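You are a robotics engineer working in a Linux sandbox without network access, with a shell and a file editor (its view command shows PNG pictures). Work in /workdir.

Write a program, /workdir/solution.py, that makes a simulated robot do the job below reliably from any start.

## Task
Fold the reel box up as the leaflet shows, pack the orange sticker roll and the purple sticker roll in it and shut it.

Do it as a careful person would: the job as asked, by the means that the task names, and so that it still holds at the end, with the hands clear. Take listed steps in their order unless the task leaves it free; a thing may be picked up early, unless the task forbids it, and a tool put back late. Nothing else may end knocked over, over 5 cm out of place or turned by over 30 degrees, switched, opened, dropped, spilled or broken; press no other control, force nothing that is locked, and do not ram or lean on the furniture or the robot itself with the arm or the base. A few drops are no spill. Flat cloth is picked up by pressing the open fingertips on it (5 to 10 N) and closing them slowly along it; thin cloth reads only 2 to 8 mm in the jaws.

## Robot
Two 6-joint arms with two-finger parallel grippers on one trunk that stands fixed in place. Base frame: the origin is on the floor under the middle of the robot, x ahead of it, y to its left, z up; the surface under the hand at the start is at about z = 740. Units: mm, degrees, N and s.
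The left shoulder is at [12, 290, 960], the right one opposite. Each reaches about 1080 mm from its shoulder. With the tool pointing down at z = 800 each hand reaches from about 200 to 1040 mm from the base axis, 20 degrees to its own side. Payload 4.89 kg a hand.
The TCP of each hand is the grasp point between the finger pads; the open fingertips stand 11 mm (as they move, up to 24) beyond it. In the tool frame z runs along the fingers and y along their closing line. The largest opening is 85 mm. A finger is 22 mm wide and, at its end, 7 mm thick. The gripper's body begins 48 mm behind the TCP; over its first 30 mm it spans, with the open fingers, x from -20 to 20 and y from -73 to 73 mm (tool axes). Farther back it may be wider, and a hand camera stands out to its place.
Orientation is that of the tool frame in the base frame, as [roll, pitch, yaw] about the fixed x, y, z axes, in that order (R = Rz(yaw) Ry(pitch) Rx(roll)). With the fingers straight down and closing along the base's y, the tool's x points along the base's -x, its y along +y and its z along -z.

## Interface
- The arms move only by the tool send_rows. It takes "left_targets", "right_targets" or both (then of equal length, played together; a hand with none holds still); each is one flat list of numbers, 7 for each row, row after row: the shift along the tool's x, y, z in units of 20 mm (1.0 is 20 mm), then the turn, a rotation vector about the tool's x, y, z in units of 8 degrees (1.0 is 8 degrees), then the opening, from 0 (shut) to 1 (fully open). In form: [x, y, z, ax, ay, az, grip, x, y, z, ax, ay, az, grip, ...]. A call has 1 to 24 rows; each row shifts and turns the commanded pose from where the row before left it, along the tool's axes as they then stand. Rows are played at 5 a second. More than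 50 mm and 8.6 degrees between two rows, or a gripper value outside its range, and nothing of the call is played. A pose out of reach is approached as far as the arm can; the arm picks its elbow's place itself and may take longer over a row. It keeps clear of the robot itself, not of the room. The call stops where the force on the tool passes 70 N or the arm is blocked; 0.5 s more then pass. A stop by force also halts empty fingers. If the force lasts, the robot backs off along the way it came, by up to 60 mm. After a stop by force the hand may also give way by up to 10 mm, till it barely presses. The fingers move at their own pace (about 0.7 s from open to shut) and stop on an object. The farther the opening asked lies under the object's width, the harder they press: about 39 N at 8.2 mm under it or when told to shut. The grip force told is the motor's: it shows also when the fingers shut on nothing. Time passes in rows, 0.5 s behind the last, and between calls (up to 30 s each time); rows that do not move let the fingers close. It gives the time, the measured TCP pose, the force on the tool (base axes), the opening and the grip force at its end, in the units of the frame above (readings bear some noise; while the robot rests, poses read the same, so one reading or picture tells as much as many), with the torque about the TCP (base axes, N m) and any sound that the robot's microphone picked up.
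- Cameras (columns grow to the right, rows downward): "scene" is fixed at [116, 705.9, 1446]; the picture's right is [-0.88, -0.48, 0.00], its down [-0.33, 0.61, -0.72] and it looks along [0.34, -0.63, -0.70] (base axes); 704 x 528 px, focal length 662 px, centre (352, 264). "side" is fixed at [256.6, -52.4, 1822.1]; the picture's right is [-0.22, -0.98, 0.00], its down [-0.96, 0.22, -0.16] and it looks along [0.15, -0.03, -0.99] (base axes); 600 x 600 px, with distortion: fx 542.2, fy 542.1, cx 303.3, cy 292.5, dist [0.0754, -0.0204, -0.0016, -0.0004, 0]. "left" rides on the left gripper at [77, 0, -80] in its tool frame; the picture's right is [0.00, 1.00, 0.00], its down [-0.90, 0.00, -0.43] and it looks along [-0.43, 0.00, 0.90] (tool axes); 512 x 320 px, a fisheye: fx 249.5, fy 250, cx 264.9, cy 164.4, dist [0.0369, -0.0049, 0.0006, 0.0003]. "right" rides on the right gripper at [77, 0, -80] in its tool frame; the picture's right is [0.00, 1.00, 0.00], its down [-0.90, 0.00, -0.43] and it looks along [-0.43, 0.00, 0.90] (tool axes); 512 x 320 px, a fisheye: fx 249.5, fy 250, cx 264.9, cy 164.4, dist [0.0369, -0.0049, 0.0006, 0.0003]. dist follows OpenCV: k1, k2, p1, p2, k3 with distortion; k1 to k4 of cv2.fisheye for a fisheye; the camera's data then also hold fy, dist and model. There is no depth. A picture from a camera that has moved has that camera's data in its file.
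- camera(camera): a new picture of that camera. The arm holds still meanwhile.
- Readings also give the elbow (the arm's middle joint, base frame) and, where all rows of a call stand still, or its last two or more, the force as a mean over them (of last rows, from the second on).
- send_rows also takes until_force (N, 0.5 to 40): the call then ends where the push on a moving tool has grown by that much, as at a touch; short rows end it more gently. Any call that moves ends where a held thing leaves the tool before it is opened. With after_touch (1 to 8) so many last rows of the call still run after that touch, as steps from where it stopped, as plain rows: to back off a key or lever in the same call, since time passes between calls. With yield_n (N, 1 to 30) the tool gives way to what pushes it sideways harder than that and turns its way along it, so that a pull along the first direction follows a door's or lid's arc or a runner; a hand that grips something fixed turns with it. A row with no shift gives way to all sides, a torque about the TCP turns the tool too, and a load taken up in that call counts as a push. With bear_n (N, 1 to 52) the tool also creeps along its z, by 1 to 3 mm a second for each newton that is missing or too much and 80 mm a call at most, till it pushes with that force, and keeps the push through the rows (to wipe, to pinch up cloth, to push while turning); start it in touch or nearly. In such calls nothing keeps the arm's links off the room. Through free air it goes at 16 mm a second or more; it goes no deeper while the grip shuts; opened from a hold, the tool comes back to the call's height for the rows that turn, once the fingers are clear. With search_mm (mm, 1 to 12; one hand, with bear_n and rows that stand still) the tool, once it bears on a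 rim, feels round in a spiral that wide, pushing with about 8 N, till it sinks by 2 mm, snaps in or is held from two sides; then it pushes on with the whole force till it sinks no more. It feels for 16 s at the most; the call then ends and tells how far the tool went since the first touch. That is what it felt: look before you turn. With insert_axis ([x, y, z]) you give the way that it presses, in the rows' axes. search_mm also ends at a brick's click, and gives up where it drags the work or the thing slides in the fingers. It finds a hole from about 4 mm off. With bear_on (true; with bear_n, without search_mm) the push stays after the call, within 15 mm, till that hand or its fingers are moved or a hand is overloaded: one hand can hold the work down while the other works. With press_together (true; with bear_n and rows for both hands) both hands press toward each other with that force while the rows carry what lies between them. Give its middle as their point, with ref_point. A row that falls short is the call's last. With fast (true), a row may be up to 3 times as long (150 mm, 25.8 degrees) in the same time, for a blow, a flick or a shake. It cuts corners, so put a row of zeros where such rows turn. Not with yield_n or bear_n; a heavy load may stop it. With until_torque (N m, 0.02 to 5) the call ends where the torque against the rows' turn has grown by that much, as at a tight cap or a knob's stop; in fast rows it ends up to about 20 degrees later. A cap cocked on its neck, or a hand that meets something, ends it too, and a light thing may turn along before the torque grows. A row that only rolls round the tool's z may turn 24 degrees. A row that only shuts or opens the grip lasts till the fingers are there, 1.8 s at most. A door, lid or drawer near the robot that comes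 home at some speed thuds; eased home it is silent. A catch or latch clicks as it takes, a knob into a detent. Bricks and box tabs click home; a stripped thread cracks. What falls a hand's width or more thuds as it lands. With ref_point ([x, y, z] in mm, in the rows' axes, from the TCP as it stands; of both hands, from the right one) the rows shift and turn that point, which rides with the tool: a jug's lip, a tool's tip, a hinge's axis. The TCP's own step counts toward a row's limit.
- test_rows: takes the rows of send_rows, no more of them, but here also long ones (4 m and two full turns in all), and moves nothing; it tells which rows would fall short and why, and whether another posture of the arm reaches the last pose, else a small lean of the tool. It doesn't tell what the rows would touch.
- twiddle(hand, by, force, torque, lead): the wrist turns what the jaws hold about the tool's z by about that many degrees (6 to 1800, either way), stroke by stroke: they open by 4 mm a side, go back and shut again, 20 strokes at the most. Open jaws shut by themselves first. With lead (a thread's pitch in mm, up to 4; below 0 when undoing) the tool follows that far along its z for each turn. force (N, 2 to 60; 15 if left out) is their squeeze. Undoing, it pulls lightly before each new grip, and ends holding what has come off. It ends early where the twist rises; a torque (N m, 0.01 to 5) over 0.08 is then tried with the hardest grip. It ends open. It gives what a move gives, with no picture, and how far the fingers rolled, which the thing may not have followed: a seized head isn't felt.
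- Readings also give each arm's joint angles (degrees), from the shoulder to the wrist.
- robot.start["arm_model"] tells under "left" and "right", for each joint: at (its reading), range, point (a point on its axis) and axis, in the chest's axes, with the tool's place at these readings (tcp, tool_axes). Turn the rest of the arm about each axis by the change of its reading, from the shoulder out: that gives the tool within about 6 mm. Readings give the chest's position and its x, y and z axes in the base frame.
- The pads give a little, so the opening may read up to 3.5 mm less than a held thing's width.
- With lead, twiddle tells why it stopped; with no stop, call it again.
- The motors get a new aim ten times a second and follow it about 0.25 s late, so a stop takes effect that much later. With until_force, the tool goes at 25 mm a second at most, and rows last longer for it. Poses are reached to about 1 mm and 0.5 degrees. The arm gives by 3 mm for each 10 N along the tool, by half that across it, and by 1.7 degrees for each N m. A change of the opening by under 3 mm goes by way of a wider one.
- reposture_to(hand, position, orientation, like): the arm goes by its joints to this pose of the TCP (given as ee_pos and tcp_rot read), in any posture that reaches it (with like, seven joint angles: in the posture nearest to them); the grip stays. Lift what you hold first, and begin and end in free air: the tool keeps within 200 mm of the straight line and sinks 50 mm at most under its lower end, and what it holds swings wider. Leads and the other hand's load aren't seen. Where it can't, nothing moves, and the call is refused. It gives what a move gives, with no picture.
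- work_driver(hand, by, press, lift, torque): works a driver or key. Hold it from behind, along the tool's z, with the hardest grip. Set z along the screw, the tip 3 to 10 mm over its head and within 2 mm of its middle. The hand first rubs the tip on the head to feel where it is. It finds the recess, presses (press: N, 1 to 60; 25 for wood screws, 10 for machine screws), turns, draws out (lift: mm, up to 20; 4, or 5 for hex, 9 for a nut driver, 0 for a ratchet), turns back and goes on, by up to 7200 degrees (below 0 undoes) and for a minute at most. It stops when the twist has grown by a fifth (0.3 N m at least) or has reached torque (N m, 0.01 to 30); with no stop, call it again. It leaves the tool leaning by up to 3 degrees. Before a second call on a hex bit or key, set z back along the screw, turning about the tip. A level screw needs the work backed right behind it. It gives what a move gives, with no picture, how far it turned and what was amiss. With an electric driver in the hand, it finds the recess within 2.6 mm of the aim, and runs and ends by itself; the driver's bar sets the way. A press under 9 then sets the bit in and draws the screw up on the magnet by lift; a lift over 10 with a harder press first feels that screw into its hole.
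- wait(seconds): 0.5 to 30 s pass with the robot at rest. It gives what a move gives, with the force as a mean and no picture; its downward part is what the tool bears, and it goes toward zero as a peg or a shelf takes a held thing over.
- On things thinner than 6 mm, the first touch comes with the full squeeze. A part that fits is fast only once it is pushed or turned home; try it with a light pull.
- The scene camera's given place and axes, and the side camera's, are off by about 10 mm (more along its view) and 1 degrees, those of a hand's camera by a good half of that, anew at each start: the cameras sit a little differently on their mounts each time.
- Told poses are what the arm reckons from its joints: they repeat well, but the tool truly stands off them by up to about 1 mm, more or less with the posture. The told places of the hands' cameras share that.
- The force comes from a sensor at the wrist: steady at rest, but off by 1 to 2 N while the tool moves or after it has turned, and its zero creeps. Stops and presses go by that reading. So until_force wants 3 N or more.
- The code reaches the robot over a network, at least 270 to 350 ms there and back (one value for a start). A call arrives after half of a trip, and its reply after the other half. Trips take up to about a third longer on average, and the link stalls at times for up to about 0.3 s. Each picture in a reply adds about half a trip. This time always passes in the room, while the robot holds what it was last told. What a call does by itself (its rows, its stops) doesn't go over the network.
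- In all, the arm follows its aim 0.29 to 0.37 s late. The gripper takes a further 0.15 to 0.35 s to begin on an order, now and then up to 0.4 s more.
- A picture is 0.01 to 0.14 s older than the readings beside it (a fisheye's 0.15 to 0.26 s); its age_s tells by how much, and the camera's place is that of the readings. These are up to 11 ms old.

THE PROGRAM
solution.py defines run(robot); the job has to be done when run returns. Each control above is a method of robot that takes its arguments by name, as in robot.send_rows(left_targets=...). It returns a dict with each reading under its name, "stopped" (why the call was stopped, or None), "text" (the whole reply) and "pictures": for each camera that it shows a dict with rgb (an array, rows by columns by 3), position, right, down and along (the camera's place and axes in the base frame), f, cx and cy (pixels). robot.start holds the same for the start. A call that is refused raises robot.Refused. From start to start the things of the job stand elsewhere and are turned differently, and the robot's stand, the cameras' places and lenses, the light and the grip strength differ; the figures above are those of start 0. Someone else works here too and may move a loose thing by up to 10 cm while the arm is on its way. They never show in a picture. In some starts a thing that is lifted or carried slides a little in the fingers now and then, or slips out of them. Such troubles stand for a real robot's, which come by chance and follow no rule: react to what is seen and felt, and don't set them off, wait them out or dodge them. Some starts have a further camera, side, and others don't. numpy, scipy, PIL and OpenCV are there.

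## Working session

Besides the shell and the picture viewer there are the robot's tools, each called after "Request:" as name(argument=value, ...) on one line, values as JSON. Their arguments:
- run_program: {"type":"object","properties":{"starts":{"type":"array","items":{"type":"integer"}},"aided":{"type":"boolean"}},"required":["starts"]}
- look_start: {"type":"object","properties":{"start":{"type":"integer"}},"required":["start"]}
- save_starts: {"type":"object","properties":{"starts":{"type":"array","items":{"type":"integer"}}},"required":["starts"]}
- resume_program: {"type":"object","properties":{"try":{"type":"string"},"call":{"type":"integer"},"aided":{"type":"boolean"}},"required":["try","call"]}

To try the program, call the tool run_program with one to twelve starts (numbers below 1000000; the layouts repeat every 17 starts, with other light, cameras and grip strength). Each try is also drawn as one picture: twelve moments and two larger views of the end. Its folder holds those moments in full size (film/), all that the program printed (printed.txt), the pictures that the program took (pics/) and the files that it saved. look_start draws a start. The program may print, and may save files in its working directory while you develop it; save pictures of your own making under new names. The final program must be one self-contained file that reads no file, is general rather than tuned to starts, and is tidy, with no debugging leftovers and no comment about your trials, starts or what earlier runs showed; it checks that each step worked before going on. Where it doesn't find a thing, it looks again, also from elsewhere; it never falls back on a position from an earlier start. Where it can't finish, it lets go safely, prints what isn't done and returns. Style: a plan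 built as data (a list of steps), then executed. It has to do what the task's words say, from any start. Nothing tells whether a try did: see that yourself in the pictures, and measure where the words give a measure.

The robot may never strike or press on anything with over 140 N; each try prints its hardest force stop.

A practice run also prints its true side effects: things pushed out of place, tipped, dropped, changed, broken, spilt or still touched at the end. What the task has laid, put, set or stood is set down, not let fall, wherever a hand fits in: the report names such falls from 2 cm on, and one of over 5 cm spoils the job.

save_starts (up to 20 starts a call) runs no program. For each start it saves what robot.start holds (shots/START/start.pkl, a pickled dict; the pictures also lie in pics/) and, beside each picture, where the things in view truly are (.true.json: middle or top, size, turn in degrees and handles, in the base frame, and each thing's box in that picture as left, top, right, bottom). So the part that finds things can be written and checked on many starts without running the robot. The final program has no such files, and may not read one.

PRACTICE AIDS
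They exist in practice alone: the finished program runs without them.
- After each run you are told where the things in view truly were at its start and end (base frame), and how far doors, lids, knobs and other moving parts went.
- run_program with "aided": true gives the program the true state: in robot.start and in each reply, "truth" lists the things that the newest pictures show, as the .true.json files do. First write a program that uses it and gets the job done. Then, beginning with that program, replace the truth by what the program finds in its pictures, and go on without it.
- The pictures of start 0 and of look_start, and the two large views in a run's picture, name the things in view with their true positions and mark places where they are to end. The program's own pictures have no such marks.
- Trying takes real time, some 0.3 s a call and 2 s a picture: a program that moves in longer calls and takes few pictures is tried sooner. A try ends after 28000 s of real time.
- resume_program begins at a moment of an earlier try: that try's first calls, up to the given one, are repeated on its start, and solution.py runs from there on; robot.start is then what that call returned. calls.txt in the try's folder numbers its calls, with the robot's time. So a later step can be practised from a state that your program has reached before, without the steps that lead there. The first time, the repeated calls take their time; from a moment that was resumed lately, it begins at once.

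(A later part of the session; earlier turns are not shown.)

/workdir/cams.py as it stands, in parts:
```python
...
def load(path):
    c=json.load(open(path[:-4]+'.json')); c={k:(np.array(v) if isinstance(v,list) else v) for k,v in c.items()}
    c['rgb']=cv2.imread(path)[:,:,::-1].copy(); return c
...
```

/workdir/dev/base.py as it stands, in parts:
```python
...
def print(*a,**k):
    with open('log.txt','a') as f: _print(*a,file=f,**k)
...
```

```bash
cd /workdir && ls && ls dev runs && cat mk.sh lg.sh && cat dev/base.py
```

```text
__pycache__
cams.py
dev
geo.py
lg.sh
mk.sh
mont.py
pics
rect.py
runs
shots
solution.py
start0
dev:
base.py
e1.py
e10.py
e11.py
e2.py
e3.py
e4.py
e5.py
e6.py
e7.py
e8.py
e9.py
ops.py
ops2.py
ops3.py

runs:
002_start7
003_start7
004_start7
005_start7
006_start7
007_start7
008_start7
009_start7
010_start7
011_start7
012_start7
013_start7
014_start7
015_start7
016_start7
017_start7
018_start7
019_start7
020_start7
021_start7
022_start7
023_start7
024_start7
025_start7
026_start7
#!/bin/bash
# mk.sh [-r rundir] files...
if [ "$1" = -r ]; then f=$(find runs/$2* -name state.json|head -1); echo "RESUME=$(cat $f)" > solution.py; shift 2; else echo "RESUME=None" > solution.py; fi
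cat dev/base.py "$@" >> solution.py; python3 -m py_compile solution.py
#!/bin/bash
d=$(ls -d runs/* | tail -1); [ -n "$1" ] && d=$(ls -d runs/$1* | tail -1); echo $d; cat $(find $d -name log.txt) | cut -c1-220
import numpy as np, json, pickle
from scipy.spatial.transform import Rotation as Rot
np.set_printoptions(precision=1, suppress=True, linewidth=160)
def unit(v):
    v=np.asarray(v,float); return v/np.linalg.norm(v)
def rot(axis,deg): return Rot.from_rotvec(unit(axis)*np.radians(deg)).as_matrix()
def frame(z,x):
    z=unit(z); x=np.asarray(x,float); x=unit(x-z*(x@z)); return np.column_stack([x,np.cross(z,x),z])
class Rig:
    def __init__(s,robot):
        s.r=robot; s.last=robot.start; s.cmd={}; s.grip={}; s.T={}; s.n=0
        for h in ('left','right'):
            s.sync(h); s.grip[h]=min(1,max(0,round(s.last[h+'_grip_width']/85,2)))
        s.note(robot.start); s.log=[]
        if RESUME:
            e=min(RESUME,key=lambda e:abs(e['t']-s.last['t']))
            if abs(e['t']-s.last['t'])<1.5 and s.last['t']>0: s.cmd={h:(np.array(p),np.array(R)) for h,(p,R) in e['cmd'].items()}; s.grip=e['grip']; print('resumed',e['t'])
            for h in ('left','right'):
                if np.linalg.norm(s.last[h+'_force'])<4 and np.linalg.norm(s.cmd[h][0]-s.pose(h)[0])>3: s.sync(h)
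    def pose(s,h):
        return np.array(s.last[h+'_ee_pos'],float), Rot.from_euler('xyz',s.last[h+'_tcp_rot'],degrees=True).as_matrix()
    def sync(s,h): s.cmd[h]=s.pose(h)
    def note(s,r):
        for k,v in r.items():
            if k not in ('pictures',): s.last={**s.last,k:v}
        odd=[l for l in r.get('text','').split('\n') if l and not l.startswith(('stops so far','stopped in','taken','left_','right_','chest','t:','left joints','right joints'))]
        if odd and s.n: print('  TEXT',r.get('t'),odd)
        s.n+=1
        t=r.get('truth')
        if t:
            if isinstance(t,dict): t=t.get('things',t)
            for a in t:
                s.T[a['name'].replace('reel box ','')]=a
        return r
    def cam(s,c): return s.note(s.r.camera(camera=c))['pictures'][c]
    def rows(s,h,pts):
        p,R=s.cmd[h]; out=[]
        for q,Q,g in pts:
            out+=list(R.T@(q-p)/20)+list(Rot.from_matrix(R.T@Q).as_rotvec(degrees=True)/8)+[g]
            p,R=q,Q
        return [float(a) for a in out]
    def expand(s,paths,step,turn):
        hs=list(paths); n=max(len(paths[h]) for h in hs); out={h:[] for h in hs}
        cur={h:(*s.cmd[h],s.grip[h]) for h in hs}
        for i in range(n):
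            nxt={}; m=1
            for h in hs:
                w=paths[h][min(i,len(paths[h])-1)]
                p=cur[h][0] if w[0] is None else np.array(w[0],float); R=cur[h][1] if len(w)<2 or w[1] is None else w[1]
                g=cur[h][2] if len(w)<3 or w[2] is None else w[2]
                nxt[h]=(p,R,g)
                m=max(m,int(np.ceil(np.linalg.norm(p-cur[h][0])/step-1e-6)),int(np.ceil(np.degrees(Rot.from_matrix(cur[h][1].T@R).magnitude())/turn-1e-6)))
            for h in hs:
                rv=Rot.from_matrix(cur[h][1].T@nxt[h][1]).as_rotvec()
                for k in range(1,m+1):
                    out[h].append((cur[h][0]+(nxt[h][0]-cur[h][0])*k/m,cur[h][1]@Rot.from_rotvec(rv*k/m).as_matrix(),nxt[h][2]))
            cur=nxt
        return out
    def go(s,left=None,right=None,step=40,turn=8,**kw):
        paths={h:p for h,p in (('left',left),('right',right)) if p is not None}
        pts=s.expand(paths,step,turn); n=len(next(iter(pts.values())))
        for i in range(0,n,24):
            r=s.note(s.r.send_rows(**{h+'_targets':s.rows(h,p[i:i+24]) for h,p in pts.items()},**kw))
            for h,p in pts.items():
                e=p[i:i+24][-1]; s.cmd[h]=e[:2]; s.grip[h]=e[2]
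                if r['stopped'] or 'bear_n' in kw: s.sync(h)
            s.log.append(dict(t=s.last['t'],cmd={h:(p.tolist(),R.tolist()) for h,(p,R) in s.cmd.items()},grip=dict(s.grip))); json.dump(s.log,open('state.json','w'))
            if r['stopped']:
                print('  STOP',r['stopped'])
                if 'passed its limit' in r['stopped']: raise RuntimeError('force')
                break
        return r
    def free(s,**paths):
        s.go(**paths)
        for k in range(2):
            bad={h:[p[-1]] for h,p in paths.items() if np.linalg.norm(s.pose(h)[0]-p[-1][0])>3 or Rot.from_matrix(s.pose(h)[1].T@p[-1][1]).magnitude()>.03}
            if not bad: return
            print('  resync',{h:s.pose(h)[0]-s.cmd[h][0] for h in bad})
            for h in bad: s.sync(h)
            s.go(**bad)
        raise RuntimeError('cannot reach')
    def show(s,tag=''):
        l=s.last
        print(tag,'t',l['t'],*[f"| {h[0]} {np.array(l[h+'_ee_pos'])} err {s.pose(h)[0]-s.cmd[h][0]} F {np.array(l[h+'_force'])} w {l[h+'_grip_width']}" for h in ('left','right')])
def tipoff(w): return 11+np.sqrt(57.5**2-(37-(85.4-w)/2)**2)-44
PARTS=['left side','right side','left front ear','right front ear','left back ear','right back ear','front wall','wall top','inner wall','back wall','lid','left lid wing','right lid wing','lid flap']
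def ang(g,tag='',cam=None,all=False):
    if cam: g.cam(cam)
    b=g.T['reel box']
    print('   ',tag,'box',b['centre'],b['yaw'],b['tilt'],' '.join(f"{''.join(w[0] for w in n.split())}={g.T[n]['now']:.0f}" for n in PARTS if n in g.T and abs(g.T[n]['now'])>.7))
class Box:
    def __init__(s,x,y,yaw,z=740): s.o=np.array([x,y,z],float); s.R=rot([0,0,1],yaw)
    def p(s,*a): return s.o+s.R@np.array(a,float).ravel()
    def inv(s,p): return s.R.T@(np.array(p)-s.o)
    def tool(s,tip,z,x,w=0,off=(0,0)):
        R=s.R@frame(z,x)
        return (s.p(*tip)-R@np.array([off[0],off[1],tipoff(w)]),R,w/85)
def tipin(g,B,h):
    p,R=g.pose(h); return B.inv(p+R[:,2]*tipoff(g.last[h+'_grip_width']))
def st(g,B,tag,h):
    print(tag,h[0],'t',g.last['t'],'tip',tipin(g,B,h),'F',B.R.T@np.array(g.last[h+'_force']),'w',g.last[h+'_grip_width'],'err',B.R.T@(g.pose(h)[0]-g.cmd[h][0]))
CAMR=np.array([[0,1,0],[-.9031,0,-.4294],[-.4294,0,.9031]]).T
def lookpose(cam,along,down):
    R=frame(along,np.cross(down,along))@CAMR.T
    return np.array(cam)-R@np.array([77,0,-80.]),R
def cs(a): return np.cos(np.radians(a)),np.sin(np.radians(a))
DOWN=(0,0,-1)
def W(g,s): g.note(g.r.wait(seconds=s))
_print=print
def print(*a,**k):
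    with open('log.txt','a') as f: _print(*a,file=f,**k)
_seen={}
def ang(g,tag='',cam=None,all=False):
    if cam: g.cam(cam)
    b=g.T['reel box']; out=[]
    cur={''.join(w[0] for w in n.split()):round(g.T[n]['now']) for n in PARTS if n in g.T}
    cur['box']=(*[round(v) for v in b['centre']],round(b['yaw']),b['tilt'])
    for k,v in cur.items():
        if all or _seen.get(k,0)!=v: out.append(f'{k}={v}')
    _seen.update(cur); print('   ',tag,' '.join(out))
def sa(g,B,tag,h):
    ang(g,f"{tag} {h[0]} t{g.last['t']:.0f} tip{tipin(g,B,h)} F{(B.R.T@np.array(g.last[h+'_force'])).round()} w{g.last[h+'_grip_width']:.1f}")
```

```bash
cd /workdir && cat dev/ops.py dev/e3.py dev/e4.py dev/e5.py dev/e6.py
```

```text
def force(g,B,h): return B.R.T@np.array(g.last[h+'_force'])
def relocate(g,B):
    b=g.T['reel box']; B.o[:2]=b['centre'][:2]
    P={'lid':(0,201),'lid flap':(0,294.5),'inner wall':(0,-157.7),'front wall':(0,-103.3),'back wall':(0,103.1)}
    a=[]
    for n in ('front wall','back wall','right side','left side'):
        if n in g.T and 'pivot' in g.T[n]: pass
    yaw=np.degrees(np.arctan2(B.R[1,0],B.R[0,0]))
    if abs(yaw-b['yaw'])>.6: B.R=rot([0,0,1],b['yaw'])
def pushpath(a0,a1,r,hw=11,L=48):
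    pts=[]
    for a in np.linspace(a0,a1,int(abs(a1-a0)/10)+2):
        c,s=cs(a)
        pts.append(((L*c if a<90 else r*c)+1.5*s+hw,1.5+r*s-1.5*c))
    return pts
def lift(g,B,wk,T,out,L,N=16,a_end=48):
    """T(u,z): tool pose with the fingertip u out from the crease"""
    f0=force(g,B,wk)@out; u=L+11-3; z=-1
    for k in range(4):
        g.go(**{wk:[T(u,z)]},step=5); f=force(g,B,wk)@out-f0; st(g,B,f'in {u:.1f} {f:.1f}',wk)
        if f>N-2.5: break
        u-=(N-f)/2.5
    pen=L+11-u; pts=[]
    for a in np.arange(8,a_end+1,8):
        c,s=cs(a); pts.append((L*c+1.5*s+11-pen*np.interp(a,[0,20,60],[1,1,.3]),1.5+L*s-1.5*c-np.interp(a,[0,30,60],[1,2.5,4])))
    g.go(**{wk:[T(*p) for p in pts]}); st(g,B,'up',wk); ang(g)
    return force(g,B,wk)@out-f0
def hold(g,B,hd,x,y,zl,X=(-1,0,0),w=0):
    return lambda z:B.tool((x,y,z),zl,X,w)
def side(g,B,s,wk,hd):
    H=hold(g,B,hd,-40*s,0,[.2*s,-.45 if hd=='left' else .45,-1]); X=(-1,0,0)
    T=lambda u,z:B.tool((s*(74.1+u),0,z),DOWN,X)
    g.go(**{hd:[H(120),H(15)],wk:[T(66,120),T(66,15)]})
    g.cam(wk)
    g.go(**{hd:[H(-10)],wk:[T(66,-1)]},step=6); st(g,B,'hold',hd)
    for k in range(3):
        if lift(g,B,wk,T,np.array([s,0,0]),48)>3: break
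        g.go(**{wk:[T(66,40),T(66,-1)]})
    g.go(**{wk:[T(*p) for p in pushpath(60,140,42)]}); st(g,B,'over',wk); ang(g)
    for a in (148,154,160,166,172):
        g.go(**{wk:[T(*pushpath(a,a,42)[0])]}); st(g,B,'over',wk); ang(g)
        if g.T[('right' if s>0 else 'left')+' side']['now']>146: break
    W(g,10); ang(g)
    g.go(**{wk:[T(*p) for p in pushpath(140,70,42)[::2]]+[T(40,120)]}); ang(g,'rel')
    g.go(**{hd:[H(120)]}); relocate(g,B)
def ear(g,B,s,e,wk,end=160,r=40,zt=25):
    T=lambda u,v,z:B.tool((s*(74.1+2+u),e*(75.7+v),z),DOWN,(-1,0,0))
    def c(a):
        c_,s_=cs(a); return (-r*s_+1.5*c_+11*np.clip(c_*3,-1,1),r*c_+1.5*s_+12)
    g.go(**{wk:[T(50,r,90),T(50,r,zt)]})
    g.go(**{wk:[T(*c(a),zt) for a in np.linspace(-30,end,16)]}); st(g,B,'ear',wk); ang(g)
    W(g,3)
    g.go(**{wk:[T(*c(a),zt) for a in np.linspace(end,end-60,4)]+[T(*c(end-60),100)]}); ang(g,'rel')
def front(g,B,wk,hd):
    H=hold(g,B,hd,0,30,(0,-.4,-1),(0,1,0))
    T=lambda u,z:B.tool((0,-79.2-u,z),DOWN,(0,-1,0))
    g.go(**{hd:[H(120),H(15)],wk:[T(116,120),T(116,15)]})
    g.cam(wk)
    g.go(**{hd:[H(-10)],wk:[T(116,-1)]},step=6); st(g,B,'hold',hd)
    lift(g,B,wk,T,np.array([0,-1,0]),100.3,N=10,a_end=40)
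    g.go(**{wk:[T(97*cs(a)[0]+12.5,97*cs(a)[1]-np.interp(a,[40,100],[2,10])) for a in (50,60,70,80,90,100)]}); st(g,B,'over',wk); ang(g)
    for a in (30,45,60):
        g.go(**{wk:[T(-53*cs(a)[1]+11.5,48+53*cs(a)[0]-10)]}); st(g,B,'over',wk); ang(g)
    W(g,5); g.cam(hd)
    g.go(**{wk:[T(0,85),T(60,80),T(100,70)]}); ang(g,'rel')
def roll(g,B,wk,hd):
    def P(psi,lam,r=30):
        c,s=cs(psi); c2,s2=cs(psi/2)
        cp=np.array([-79.2+6.9*s2+r*s-1.5*c,49.5+6.9*c2+r*c+1.5*s])
        cl,sl=cs(lam); ey=np.array([cl,sl])
        A=cp-ey*np.interp(psi+lam,[60,100],[12,0])
        w=38 if psi<100 else (A[0]+80.7)/cl
        m=A-ey*w/2
        return B.tool((0,m[0],m[1]),(0,sl,-cl),(-1,0,0),w)
    p=P(0,20)
    sh=lambda y,z:(p[0]+B.R@[0,y,z],p[1],p[2])
    g.go(**{wk:[sh(-80,20),sh(-80,-20)]}); g.cam(wk)
    g.go(**{wk:[sh(-50,-15),sh(-25,-3),p]},step=10); st(g,B,'0',wk); ang(g)
    for psi,lam in ((20,20),(40,20),(60,20),(75,20),(90,20),(100,20),(110,17),(120,13),(130,9),(140,5),(150,0),(160,0),(170,0)):
        g.go(**{wk:[P(psi,lam)]},step=5); ang(g,f'{psi} {force(g,B,wk)} {g.last[wk+"_grip_width"]}')
        if psi in (90,140): g.cam(wk); g.cam(hd)
    r=g.go(**{wk:[B.tool((0,-75.7,20),DOWN,(-1,0,0),4)]*5}); st(g,B,'pinch',wk); ang(g); print([l for l in r['text'].split('\n') if 'left_' not in l and 'right_' not in l and 'chest' not in l])
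    W(g,2)
    g.go(**{wk:[B.tool((0,-75.7,20),DOWN,(-1,0,0),30)]*3+[B.tool((0,-75.7,100),DOWN,(-1,0,0),30)]}); ang(g,'rel',wk)

def nudge(g,B,s,wk):
    T=lambda u,z:B.tool((s*(74.1+1.5+11+u),0,z),DOWN,(-1,0,0))
    g.go(**{wk:[T(25,90),T(25,35)]}); g.go(**{wk:[T(-2,35)]},step=10); st(g,B,'nudge',wk); ang(g)
    g.go(**{wk:[T(15,35),T(15,100)]}); ang(g)
def run(robot):
    g=Rig(robot); B=Box(437.36,63.66,8.79)
    side(g,B,1,'right','left')
    g.go(right=[B.tool((50,-150,150),DOWN,(-1,0,0))],left=[B.tool((0,50,150),DOWN,(-1,0,0))])
    side(g,B,-1,'right','left')
    H=hold(g,B,'left',0,150,(0,-.2,-1),(0,1,0),85)
    g.go(left=[H(120),H(10)]); g.go(left=[H(-7)],step=6); g.cam('right')
    ear(g,B,-1,-1,'right'); ear(g,B,1,-1,'right')
    g.go(left=[H(120)]); relocate(g,B)
    H=hold(g,B,'right',0,-150,(0,.2,-1),(0,-1,0),85)
    g.go(right=[H(120),H(10)]); g.go(right=[H(-7)],step=6); g.cam('left')
    g.go(left=[B.tool((0,150,120),DOWN,(-1,0,0))])
    ear(g,B,-1,1,'left'); ear(g,B,1,1,'left')
    nudge(g,B,1,'left'); nudge(g,B,-1,'left')
    g.go(right=[H(120)]); ang(g,'end','scene');relocate(g,B)
    g.go(left=[B.tool((0,100,150),DOWN,(-1,0,0))],right=[B.tool((0,-200,150),DOWN,(0,-1,0))])
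    front(g,B,'right','left')
    roll(g,B,'right','left')
def front(g,B,wk,hd):
    H=hold(g,B,hd,0,30,(0,-.4,-1),(0,1,0))
    T=lambda u,z:B.tool((0,-79.2-11-u,z),DOWN,(0,-1,0))
    A=lambda c,a,ov:T(c*cs(a)[0]+1.5*cs(a)[1],1.5+c*cs(a)[1]-ov)
    g.go(**{hd:[H(120),H(15)],wk:[T(105,120),T(105,15)]})
    g.cam(wk)
    g.go(**{hd:[H(-10)],wk:[T(105,-1)]},step=6)
    g.go(**{wk:[T(96.3,-1)]},step=5); sa(g,B,'in',wk)
    g.go(**{wk:[A(96-a/20,a,2.5) for a in (6,12,20,28,36,44)]}); sa(g,B,'up',wk)
    W(g,2); sa(g,B,'up',wk)
    g.go(**{wk:[T(110,70),T(110,20),T(108,1)]}); sa(g,B,'rel',wk)
    g.go(**{wk:[T(94,1)]}); sa(g,B,'in',wk)
    for grp in ((20,30),(40,50),(60,70),(80,90),(100,)):
        g.go(**{wk:[A(93,a,np.interp(a,[10,50,90],[16,16,22])) for a in grp]}); sa(g,B,'up',wk)
    for u,z in ((-25,60),(-25,52)):
        g.go(**{wk:[T(u,z)]}); sa(g,B,'up',wk)
    W(g,5); g.cam(hd)
    g.go(**{wk:[T(0,70),T(30,70),T(70,70)]}); sa(g,B,'rel',wk)
def roll(g,B,wk,hd):
    def P(psi,lam,r=30):
        c,s=cs(psi); c2,s2=cs(psi/2)
        cp=np.array([-79.2+6.9*s2+r*s-1.5*c,49.5+6.9*c2+r*c+1.5*s])
        cl,sl=cs(lam); ey=np.array([cl,sl])
        A=cp-ey*np.interp(psi+lam,[60,100],[12,0])
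        w=38 if psi<100 else (A[0]+80.7)/cl
        m=A-ey*w/2
        return B.tool((0,m[0],m[1]),(0,sl,-cl),(-1,0,0),w)
    p=P(0,20)
    sh=lambda y,z:(p[0]+B.R@[0,y,z],p[1],p[2])
    g.go(**{wk:[sh(-80,20),sh(-80,-20)]}); g.cam(wk)
    g.go(**{wk:[sh(-50,-15),sh(-25,-3),p]},step=10); sa(g,B,'0',wk)
    for psi,lam in ((20,20),(40,20),(60,20),(75,20),(90,20),(100,20),(110,17),(120,13),(130,9),(140,5),(150,0),(160,0),(170,0)):
        g.go(**{wk:[P(psi,lam)]},step=5); sa(g,B,f'{psi}',wk)
        if psi in (90,140): g.cam(wk); g.cam(hd)
    r=g.go(**{wk:[B.tool((0,-75.7,20),DOWN,(-1,0,0),4)]*5}); sa(g,B,'pinch',wk)
    W(g,2)
    g.go(**{wk:[B.tool((0,-75.7,20),DOWN,(-1,0,0),30)]*3+[B.tool((0,-75.7,100),DOWN,(-1,0,0),30)]}); ang(g,'rel',wk)
def run(robot):
    g=Rig(robot); B=Box(440,64,8.6); g.cam('scene')
    front(g,B,'right','left')
    roll(g,B,'right','left')
def roll(g,B,wk,hd):
    def P(yo,zi,lam,w):
        cl,sl=cs(lam); m=np.array([yo,zi-w*sl])+np.array([cl,sl])*w/2
        return B.tool((0,m[0],m[1]),(0,sl,-cl),(-1,0,0),w)
    w=33
    g.go(**{wk:[P(-210,100,20,w),P(-210,65,20,w)]})
    g.go(**{wk:[P(-170,68,20,w),P(-130,78,20,w),P(-105,72,20,w),P(-90,62,20,w),P(-82,54,20,w)]},step=10); sa(g,B,'0',wk)
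    for yo,zi,lam in ((-81,45,15),(-81,38,8),(-81,30,0),(-81,22,0),(-81,14,0),(-81,8,0)):
        g.go(**{wk:[P(yo,zi,lam,w)]},step=5); sa(g,B,f'{zi}',wk)
    g.cam(wk)
    for w in (26,20,14,4):
        r=g.go(**{wk:[P(-81+(3 if w==4 else 0),8,0,w)]*3}); sa(g,B,'pinch',wk)
    W(g,2); g.cam(wk)
    g.go(**{wk:[B.tool((0,-75.7,8),DOWN,(-1,0,0),30)]*4}); sa(g,B,'open',wk)
    g.go(**{wk:[B.tool((0,-75.7,100),DOWN,(-1,0,0),30)]},step=10); ang(g,'rel',wk)
def run(robot):
    g=Rig(robot); B=Box(440.5,64,8.5); g.cam('scene')
    roll(g,B,'right','left')
def run(robot):
    g=Rig(robot); B=Box(441.5,64,8.4); wk='right'
    print([k for k in robot.start])
    T=lambda z,w,x=0,y=-75.7:B.tool((x,y,z),DOWN,(-1,0,0),w)
    g.go(right=[T(8,4)]*4); sa(g,B,'pinch',wk)
    g.go(right=[T(8,30)]*4); sa(g,B,'open',wk)
    g.go(right=[T(70,30),T(70,0),T(70,0),T(55,0)]); sa(g,B,'above',wk)
    for z in (50,47,44,41):
        g.go(right=[T(z,0)],step=3); sa(g,B,'press',wk)
    W(g,3)
    g.go(right=[T(80,0)]); sa(g,B,'up',wk)
    W(g,10); sa(g,B,'up',wk)
    g.go(right=[(*lookpose(B.p(0,-60,200),B.R@[0,-.2,-1],B.R@[0,1,0]),1)],left=[B.tool((0,200,200),DOWN,(0,1,0))]); g.cam('right'); sa(g,B,'up',wk)
```

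```bash
cd /workdir && cat dev/ops2.py dev/ops3.py dev/e11.py
```

```text
def lift(g,B,wk,T,out,L,N=14,a_end=48):
    f0=force(g,B,wk)@out; u=L+11-3; z=-1
    for k in range(4):
        g.go(**{wk:[T(u,z)]},step=5); f=force(g,B,wk)@out-f0
        if f>N-2.5: break
        u-=(N-f)/2.5
    pen=L+11-u; pts=[]; print('pen',pen,f)
    for a in np.arange(8,a_end+1,8):
        c,s=cs(a); pts.append((L*c+1.5*s+11-pen*np.interp(a,[0,20,60],[1,1,.3]),1.5+L*s-1.5*c-np.interp(a,[0,30,60],[1,2.5,4])))
    g.go(**{wk:[T(*p) for p in pts]}); sa(g,B,'up',wk)
    return force(g,B,wk)@out-f0
def flap(g,B,o,out,X,L,over,wait,wk):
    o=np.array(o,float); out=np.array(out,float)
    T=lambda u,z:B.tool(o+out*u+[0,0,z],DOWN,X)
    g.free(**{wk:[T(L+18,70),T(L+18,25)]}); g.cam(wk)
    g.go(**{wk:[T(L+18,-1)]},step=6)
    for k in range(3):
        if lift(g,B,wk,T,out,L)>3: break
        g.go(**{wk:[T(L+18,40),T(L+18,-1)]})
    g.go(**{wk:[T(*p) for p in pushpath(60,over[0],L-6,L=L)]}); sa(g,B,'over',wk)
    for a in over[1:]:
        g.go(**{wk:[T(*pushpath(a,a,L-6,L=L)[0])]}); sa(g,B,'over',wk)
    W(g,wait); ang(g)
    g.go(**{wk:[T(*p) for p in pushpath(min(140,over[-1]),50,L-6,L=L)[::2]]+[T(50,60)]}); ang(g,'rel')
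TIPS=np.array([(x,y,z) for x in (-11,11) for y,z in ((-7,0),(7,0),(-13,-4),(13,-4))],float)
def touch(B,pt,n,z,X):
    """closed fingers touching the plane through pt with outer normal n"""
    R=frame(z,X); P=TIPS@R.T; d=P@np.array(n,float); w=np.exp(-(d-d.min())/.7); sup=w@P/w.sum()
    sup=sup+np.array(n)*(d.min()-sup@np.array(n))
    return B.tool(np.array(pt)-sup,z,X)
def polar(y0,z0,r,a,off=1.5):
    c,s=cs(a); return (0,y0+r*c+off*s,z0+r*s-off*c),(0,s,-c)
def lean(l): return (0,-cs(l)[1],-cs(l)[0])
SX=(-1,0,0)
def step6(g,B,wk='left',hd='right'):
    H=lambda z:B.tool((0,0,z),(0,.45,-1),(0,-1,0))
    T=lambda u,z:B.tool((0,79+11+u,z),DOWN,(0,1,0))
    A=lambda c,a,ov:T(c*cs(a)[0]+1.5*cs(a)[1],1.5+c*cs(a)[1]-ov)
    g.free(right=[H(120),H(20)],left=[T(243,90),T(243,20)]); g.go(right=[H(-7)],left=[T(243,-1)],step=6); g.cam('left')
    g.go(left=[T(232.5,-1)],step=5); sa(g,B,'in',wk)
    g.go(left=[A(232.5-a/12,a,2.5) for a in (3,6,10,15,20,25,30,35,40,45)]); sa(g,B,'up',wk)
    W(g,4); g.go(left=[T(255,150),T(265,60)]); sa(g,B,'rel',wk)
    g.free(left=[B.tool((0,350,60),lean(50),SX),B.tool((0,345,11),lean(50),SX)])
    g.go(left=[B.tool((0,300,11),lean(50),SX)],step=10); sa(g,B,'under',wk)
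    for grp in ((10,20,30),(45,60),(75,90),(100,112)):
        g.go(left=[touch(B,*polar(79,1.5,213,a),lean(np.interp(a,[30,110],[50,20])),SX) for a in grp]); sa(g,B,'wedge',wk)
    g.go(left=[touch(B,*polar(79,1.5,213,a),lean(np.interp(a,[30,110],[50,20])),SX) for a in (90,70,50)]); sa(g,B,'rel',wk)
    g.go(left=[B.tool((0,250,260),DOWN,SX),B.tool((0,110,260),DOWN,SX)])
    def I(a):
        p,n=polar(79,1.5,210,a,-1.5); return touch(B,p,-np.array(n),DOWN,SX)
    for grp in ((80,60,45,30),(15,0),(-1,)):
        g.go(left=[I(a) for a in grp]); sa(g,B,'back',wk)
    W(g,8); ang(g)
    g.go(right=[H(100)]); ang(g,'holder off')
def step7(g,B):
    H=lambda x,y,z:B.tool((x,y,z),(0,.45,-1),(0,-1,0))
    g.free(right=[H(-25,160,100),H(-25,160,30)]); g.go(right=[H(-25,160,-10)],step=6); g.go(left=[B.tool((0,290,70),DOWN,SX)]); ang(g,'lid held'); relocate(g,B)
    flap(g,B,(69.5,215,0),(1,0,0),SX,36.7,(140,152,163),8,'left')
    g.go(right=[H(-25,160,20),H(25,160,20)]); ang(g,'off'); g.go(right=[H(25,160,-10)],step=6); relocate(g,B)
    flap(g,B,(-69.5,215,0),(-1,0,0),SX,36.7,(140,152,163),8,'left')
    g.go(right=[H(25,160,20),H(0,180,20)]); g.go(right=[H(0,180,-10)],step=6); relocate(g,B)
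    flap(g,B,(0,275,0),(0,1,0),(0,1,0),39,(105,),2,'left')
    g.go(right=[H(0,180,100)]); g.cam('left'); ang(g,'done'); relocate(g,B)
def run(robot):
    g=Rig(robot); B=Box(440,71,8.4)
    D=lambda z:B.tool((0,0,z),DOWN,(0,-1,0),60)
    g.free(left=[B.tool((0,300,200),DOWN,(0,1,0))]); g.free(right=[D(100),D(100),D(15)]); g.go(right=[D(-2)],step=5)
    B=Box(520,20,0); g.go(right=[D(-2)],step=10,turn=3); g.free(right=[D(100)]); g.cam('right'); ang(g); relocate(g,B)
    step6(g,B); step7(g,B)
def close(g,B):
    wk='left'; hd='right'
    H=lambda z,y=-76.5:B.tool((0,y,z),(0,.35,-1),(0,-1,0))
    T=lambda u,z:B.tool((0,79+11+u,z),DOWN,(0,1,0))
    A=lambda c,a,ov:T(c*cs(a)[0]+1.5*cs(a)[1],1.5+c*cs(a)[1]-ov)
    g.free(right=[H(140),H(65)],left=[T(235,90),T(235,15)]); g.go(right=[H(40)],left=[T(225,-1)],step=6); sa(g,B,'hold',hd)
    g.go(left=[T(196.5,-1)],step=8); sa(g,B,'in',wk)
    g.go(left=[A(196-a/20,a,2.5) for a in (3,6,10,15,20,25,30,35,40,45)]); sa(g,B,'up',wk)
    W(g,2); g.go(left=[T(235,130),T(235,0)]); sa(g,B,'rel',wk)
    for grp in ((8,15,20,30,40),(50,60,70,80),(90,100)):
        g.go(left=[A(194,a,np.interp(a,[8,100],[27,24])) for a in grp]); sa(g,B,'up',wk)
    def P(a,r,lam):
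        c,s=cs(a); cl,sl=cs(lam); c2,s2=cs(a+lam); n=1.5+11*abs(s2); rc=r+11*c2
        return B.tool((0,79+rc*c+n*s,49.5+rc*s-n*c),(0,-sl,-cl),(0,1,0))
    for p in ((115,122,10),(120,95,25),(122,70,35),(130,73,38),(140,76,38),(152,78,38)):
        g.go(left=[P(*p)],step=12,turn=5); sa(g,B,f'{p}',wk)
    def F(a,f,d,lam=15,gap=0):
        c,s=cs(a); c2,s2=cs(a+f); cl,sl=cs(lam); n=1.5+gap
        return B.tool((0,79+148*c+d*c2+n*s2-11*cl,49.5+148*s+d*s2-n*c2-11*sl),(0,sl,-cl),(0,-1,0))
    g.go(right=[H(58),H(60,-130),H(125,-130),F(152,57,32,gap=15)]); sa(g,B,'F',hd); g.cam('right')
    for f,d in ((65,32),(75,31),(90,29),(104,27)):
        g.go(right=[F(152,f,d)],step=6); sa(g,B,f'f{f}',hd); sa(g,B,'',wk)
    for a in (157,162,166):
        g.go(right=[F(a,104,26)],left=[P(a,78,38)],step=5); sa(g,B,f'a{a}',hd); sa(g,B,'',wk)
    g.cam('right')
    g.go(right=[F(165,104,26,gap=15),H(90,-130)],step=10); sa(g,B,'out',wk)
    for a in (172,178,182,185):
        g.go(left=[P(a,78,38)],step=4); sa(g,B,f'a{a}',wk)
    g.go(left=[P(160,78,38),B.tool((0,150,150),DOWN,(0,1,0))]); sa(g,B,'rel',wk)
    Q=lambda z:B.tool((0,-52,z),DOWN,(0,-1,0))
    g.go(right=[Q(90),Q(55)]); g.go(right=[Q(49.5)],step=3); sa(g,B,'press',hd)
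    g.go(right=[Q(150)]); sa(g,B,'rel',hd)
    g.cam('right'); W(g,30); ang(g,'end','right',True)
def run(robot):
    g=Rig(robot); B=Box(519,27,0.2); wk='left'
    H=lambda x,y,z:B.tool((x,y,z),(0,.45,-1),(0,-1,0))
    T=lambda u,z:B.tool((0,275+u,z),DOWN,(0,1,0))
    g.go(left=[T(*p) for p in pushpath(60,100,33,L=39)]); sa(g,B,'over',wk); W(g,2)
    g.go(left=[T(50,35),T(60,70)]); sa(g,B,'rel',wk)
    g.go(right=[H(0,180,100)]); g.cam('left'); relocate(g,B); close(g,B)
```

View /workdir/start0/pics/000_scene.png

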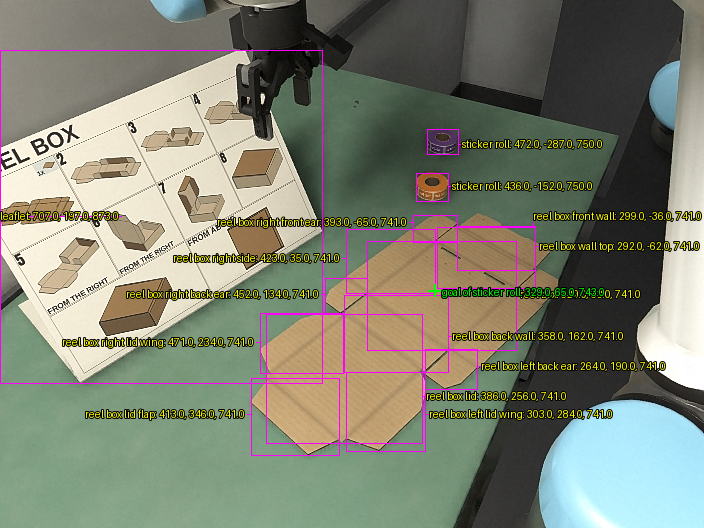

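```bash
cd /workdir && ls shots/7 shots/7/pics runs/026_start7 runs/026_start7/* | head -80; python3 -c "
import json
d=json.load(open('shots/7/pics/000_scene.true.json'))
print(type(d))
for a in (d if isinstance(d,list) else d.get('things',d)): print(a)
"; ./lg.sh 026
```

```text
runs/026_start7/calls.txt
runs/026_start7/film.png
runs/026_start7/log.txt
runs/026_start7/printed.txt
runs/026_start7/solution.py
runs/026_start7/state.json

runs/026_start7:
calls.txt
film
film.png
log.txt
pics
printed.txt
solution.py
state.json

runs/026_start7/film:
00_246s.png
01_260s.png
02_275s.png
03_275s.png
04_291s.png
05_309s.png
06_325s.png
07_344s.png
08_369s.png
09_369s.png
10_389s.png
11_402s.png

runs/026_start7/pics:
139_right.json
139_right.png
145_right.json
145_right.png
149_left.json
149_left.png
174_left.json
174_left.png
188_left.json
188_left.png
201_left.json
201_left.png
215_left.json
215_left.png

shots/7:
pics
start.pkl

shots/7/pics:
000_left.json
000_left.png
000_left.true.json
000_right.json
000_right.png
000_right.true.json
000_scene.json
000_scene.png
000_scene.true.json
000_side.json
000_side.png
000_side.true.json
<class 'dict'>
{'name': 'reel box', 'centre': [437.0, 64.0, 741.0], 'size': [148.0, 158.0, 3.0], 'yaw': 9.0, 'tilt': 0, 'foot_top_z': [740.0, 743.0], 'box': [247, 184, 383, 299]}
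{'name': 'sticker roll', 'centre': [389.0, -202.0, 750.0], 'size': [54.0, 51.0, 20.0], 'yaw': 72.0, 'tilt': 0, 'foot_top_z': [740.0, 760.0], 'box': [351, 370, 391, 413]}
{'name': 'reel box inside', 'top': [437.0, 65.0, 743.0], 'size': [121.0, 121.0], 'yaw': 9.0}
{'name': 'sticker roll', 'centre': [595.0, -358.0, 750.0], 'size': [54.0, 51.0, 20.0], 'yaw': 42.0, 'tilt': 0, 'foot_top_z': [740.0, 760.0], 'box': [539, 397, 579, 441]}
{'name': 'reel box right side', 'centre': [534.0, 79.0, 741.0], 'moves': 'turns', 'axis': [0.15, -0.99, 0.0], 'pivot': [511.0, 75.0, 741.0], 'now': -0.0, 'shut_open': [90.0, 0.0], 'box': [324, 171, 405, 247]}
{'name': 'reel box right back ear', 'centre': [519.0, 180.0, 741.0], 'handles': [[511.0, 200.0, 741.0]], 'moves': 'turns', 'axis': [0.99, 0.15, 0.0], 'pivot': [523.0, 153.0, 741.0], 'now': 0.0, 'shut_open': [90.0, 0.0], 'box': [306, 155, 346, 184]}
{'name': 'reel box right front ear', 'centre': [550.0, -25.0, 741.0], 'handles': [[550.0, -48.0, 741.0]], 'moves': 'turns', 'axis': [-0.99, -0.15, 0.0], 'pivot': [547.0, 4.0, 741.0], 'now': -0.0, 'shut_open': [90.0, 0.0], 'box': [383, 232, 424, 272]}
{'name': 'reel box back wall', 'centre': [422.0, 166.0, 741.0], 'moves': 'turns', 'axis': [0.99, 0.15, 0.0], 'pivot': [425.0, 142.0, 741.0], 'now': -0.0, 'shut_open': [90.0, 0.0], 'box': [231, 166, 322, 229]}
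{'name': 'reel box front wall', 'centre': [453.0, -39.0, 741.0], 'moves': 'turns', 'axis': [-0.99, -0.15, 0.0], 'pivot': [450.0, -15.0, 741.0], 'now': -0.0, 'shut_open': [90.0, 0.0], 'box': [305, 248, 403, 323]}
{'name': 'reel box right lid wing', 'centre': [493.0, 279.0, 741.0], 'handles': [[505.0, 292.0, 741.0]], 'moves': 'turns', 'axis': [0.15, -0.99, 0.0], 'pivot': [475.0, 273.0, 741.0], 'now': 0.0, 'shut_open': [90.0, 0.0], 'box': [257, 113, 308, 165]}
{'name': 'reel box wall top', 'centre': [457.0, -66.0, 741.0], 'moves': 'turns', 'axis': [-0.99, -0.15, 0.0], 'pivot': [457.0, -62.0, 741.0], 'now': -0.0, 'shut_open': [90.0, 0.0], 'box': [326, 270, 403, 324]}
{'name': 'reel box inner wall', 'centre': [461.0, -92.0, 741.0], 'handles': [[464.0, -108.0, 741.0]], 'moves': 'turns', 'axis': [-0.99, -0.15, 0.0], 'pivot': [458.0, -69.0, 741.0], 'now': 0.0, 'shut_open': [90.0, 0.0], 'box': [328, 273, 422, 346]}
{'name': 'reel box left side', 'centre': [340.0, 49.0, 741.0], 'moves': 'turns', 'axis': [-0.15, 0.99, 0.0], 'pivot': [364.0, 52.0, 741.0], 'now': -0.0, 'shut_open': [90.0, 0.0], 'box': [222, 230, 303, 315]}
{'name': 'reel box lid', 'centre': [407.0, 262.0, 741.0], 'moves': 'turns', 'axis': [0.99, 0.15, 0.0], 'pivot': [418.0, 189.0, 741.0], 'now': 0.0, 'shut_open': [90.0, 0.0], 'box': [186, 115, 303, 208]}
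{'name': 'leaflet', 'centre': [830.0, -30.0, 873.0], 'size': [420.0, 193.0, 265.0], 'yaw': -86.0, 'tilt': 0, 'foot_top_z': [740.0, 1005.0], 'box': [431, 0, 704, 265]}
{'name': 'reel box left back ear', 'centre': [325.0, 150.0, 741.0], 'handles': [[331.0, 172.0, 741.0]], 'moves': 'turns', 'axis': [0.99, 0.15, 0.0], 'pivot': [328.0, 123.0, 741.0], 'now': 0.0, 'shut_open': [90.0, 0.0], 'box': [210, 209, 246, 245]}
runs/026_start7
resumed 245.9
     ls=91 rs=89 lbe=90 rbe=89 fw=89 wt=91 iw=88 box=(504, 35, 741, 4, 0)
    in l t264 tip[  0.4 326.5   0.1] F[-0.  7.  2.] w0.0 box=(504, 36, 741, 4, 0)
    up l t268 tip[ -0.4 252.5 161.3] F[ 0. -2.  2.] w0.0 l=6 lf=1 box=(504, 35, 741, 4, 0)
    rel l t275 tip[  0.  354.9  60.8] F[ 0. -3.  3.] w0.0 box=(505, 35, 741, 4, 0)
    under l t281 tip[  1.  305.7  13.8] F[ 2. 16.  5.] w0.0 l=0 lf=37 box=(506, 33, 741, 4, 0)
    wedge l t282 tip[ -0.  270.3  94.8] F[ 3.  3. -1.] w0.0 bw=3 l=22 lf=51
    wedge l t284 tip[ -0.5 194.  174.2] F[ 2.  2. -2.] w0.0 bw=14 l=48 lf=33
    wedge l t287 tip[ -0.9  90.5 204.6] F[ 1.  1. -1.] w0.0 bw=0 l=17 lf=25
    wedge l t288 tip[ -1.2  11.  191.8] F[ 1.  1. -1.] w0.0 
    rel l t291 tip[ -0.7 224.7 152.7] F[ 2.  1. -2.] w0.0 
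    back l t297 tip[ -0.6 251.9 107.4] F[ 0.  0. -0.] w0.0 
    back l t299 tip[  0.4 289.6   4.3] F[-1. -1.  2.] w0.0 l=0 lf=6
    back l t300 tip[  0.2 290.4   2.2] F[-1. -2.  7.] w0.0 lf=0
     box=(506, 34, 741, 4, 0)
    holder off box=(506, 34, 742, 4, 0)
    lid held lf=10
pen 3.0 14.047507130346284
    up l t325 tip[108.9 217.1  27.3] F[10.  3.  2.] w0.0 bw=-1 l=1 rlw=43 box=(507, 34, 742, 5, 0)
    over l t328 tip[ 58.7 216.1  25. ] F[3. 1. 2.] w0.0 rlw=134
    over l t329 tip[ 54.7 215.6  19.5] F[3. 0. 3.] w0.0 rlw=146
    over l t331 tip[ 51.6 215.6  14. ] F[1. 1. 4.] w0.0 rlw=157
     llw=1 rlw=158 box=(507, 35, 742, 5, 0)
    rel rlw=94
    off l=5 box=(507, 34, 742, 5, 0)
pen 3.0 15.621999046616972
    up l t355 tip[-109.8  217.9   24.4] F[-15.   4.   5.] w0.0 bw=-2 l=2 llw=39 box=(509, 35, 742, 4, 0)
    over l t358 tip[-57.8 216.1  24.2] F[-2.  0.  3.] w0.0 llw=133
    over l t359 tip[-53.5 216.3  18.7] F[-2.  1.  4.] w0.0 llw=146
    over l t360 tip[-50.9 216.2  13.6] F[ 1. -0.  4.] w0.0 llw=157
     llw=158
    rel llw=94
pen 6.319973447508069 16.42073390884662
    up l t386 tip[ -0.1 312.   26.3] F[-0. -0.  1.] w0.0 lf=52 box=(508, 34, 742, 4, 0)
pen 7.282376516943351 15.511072310648164
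    up l t393 tip[ -0.  311.4  26.6] F[0. 0. 1.] w0.0 lf=53
    over l t395 tip[ -0.2 280.6  34.4] F[1. 0. 3.] w0.0 lf=102
     lf=103
    rel lf=57
    done l=5
```

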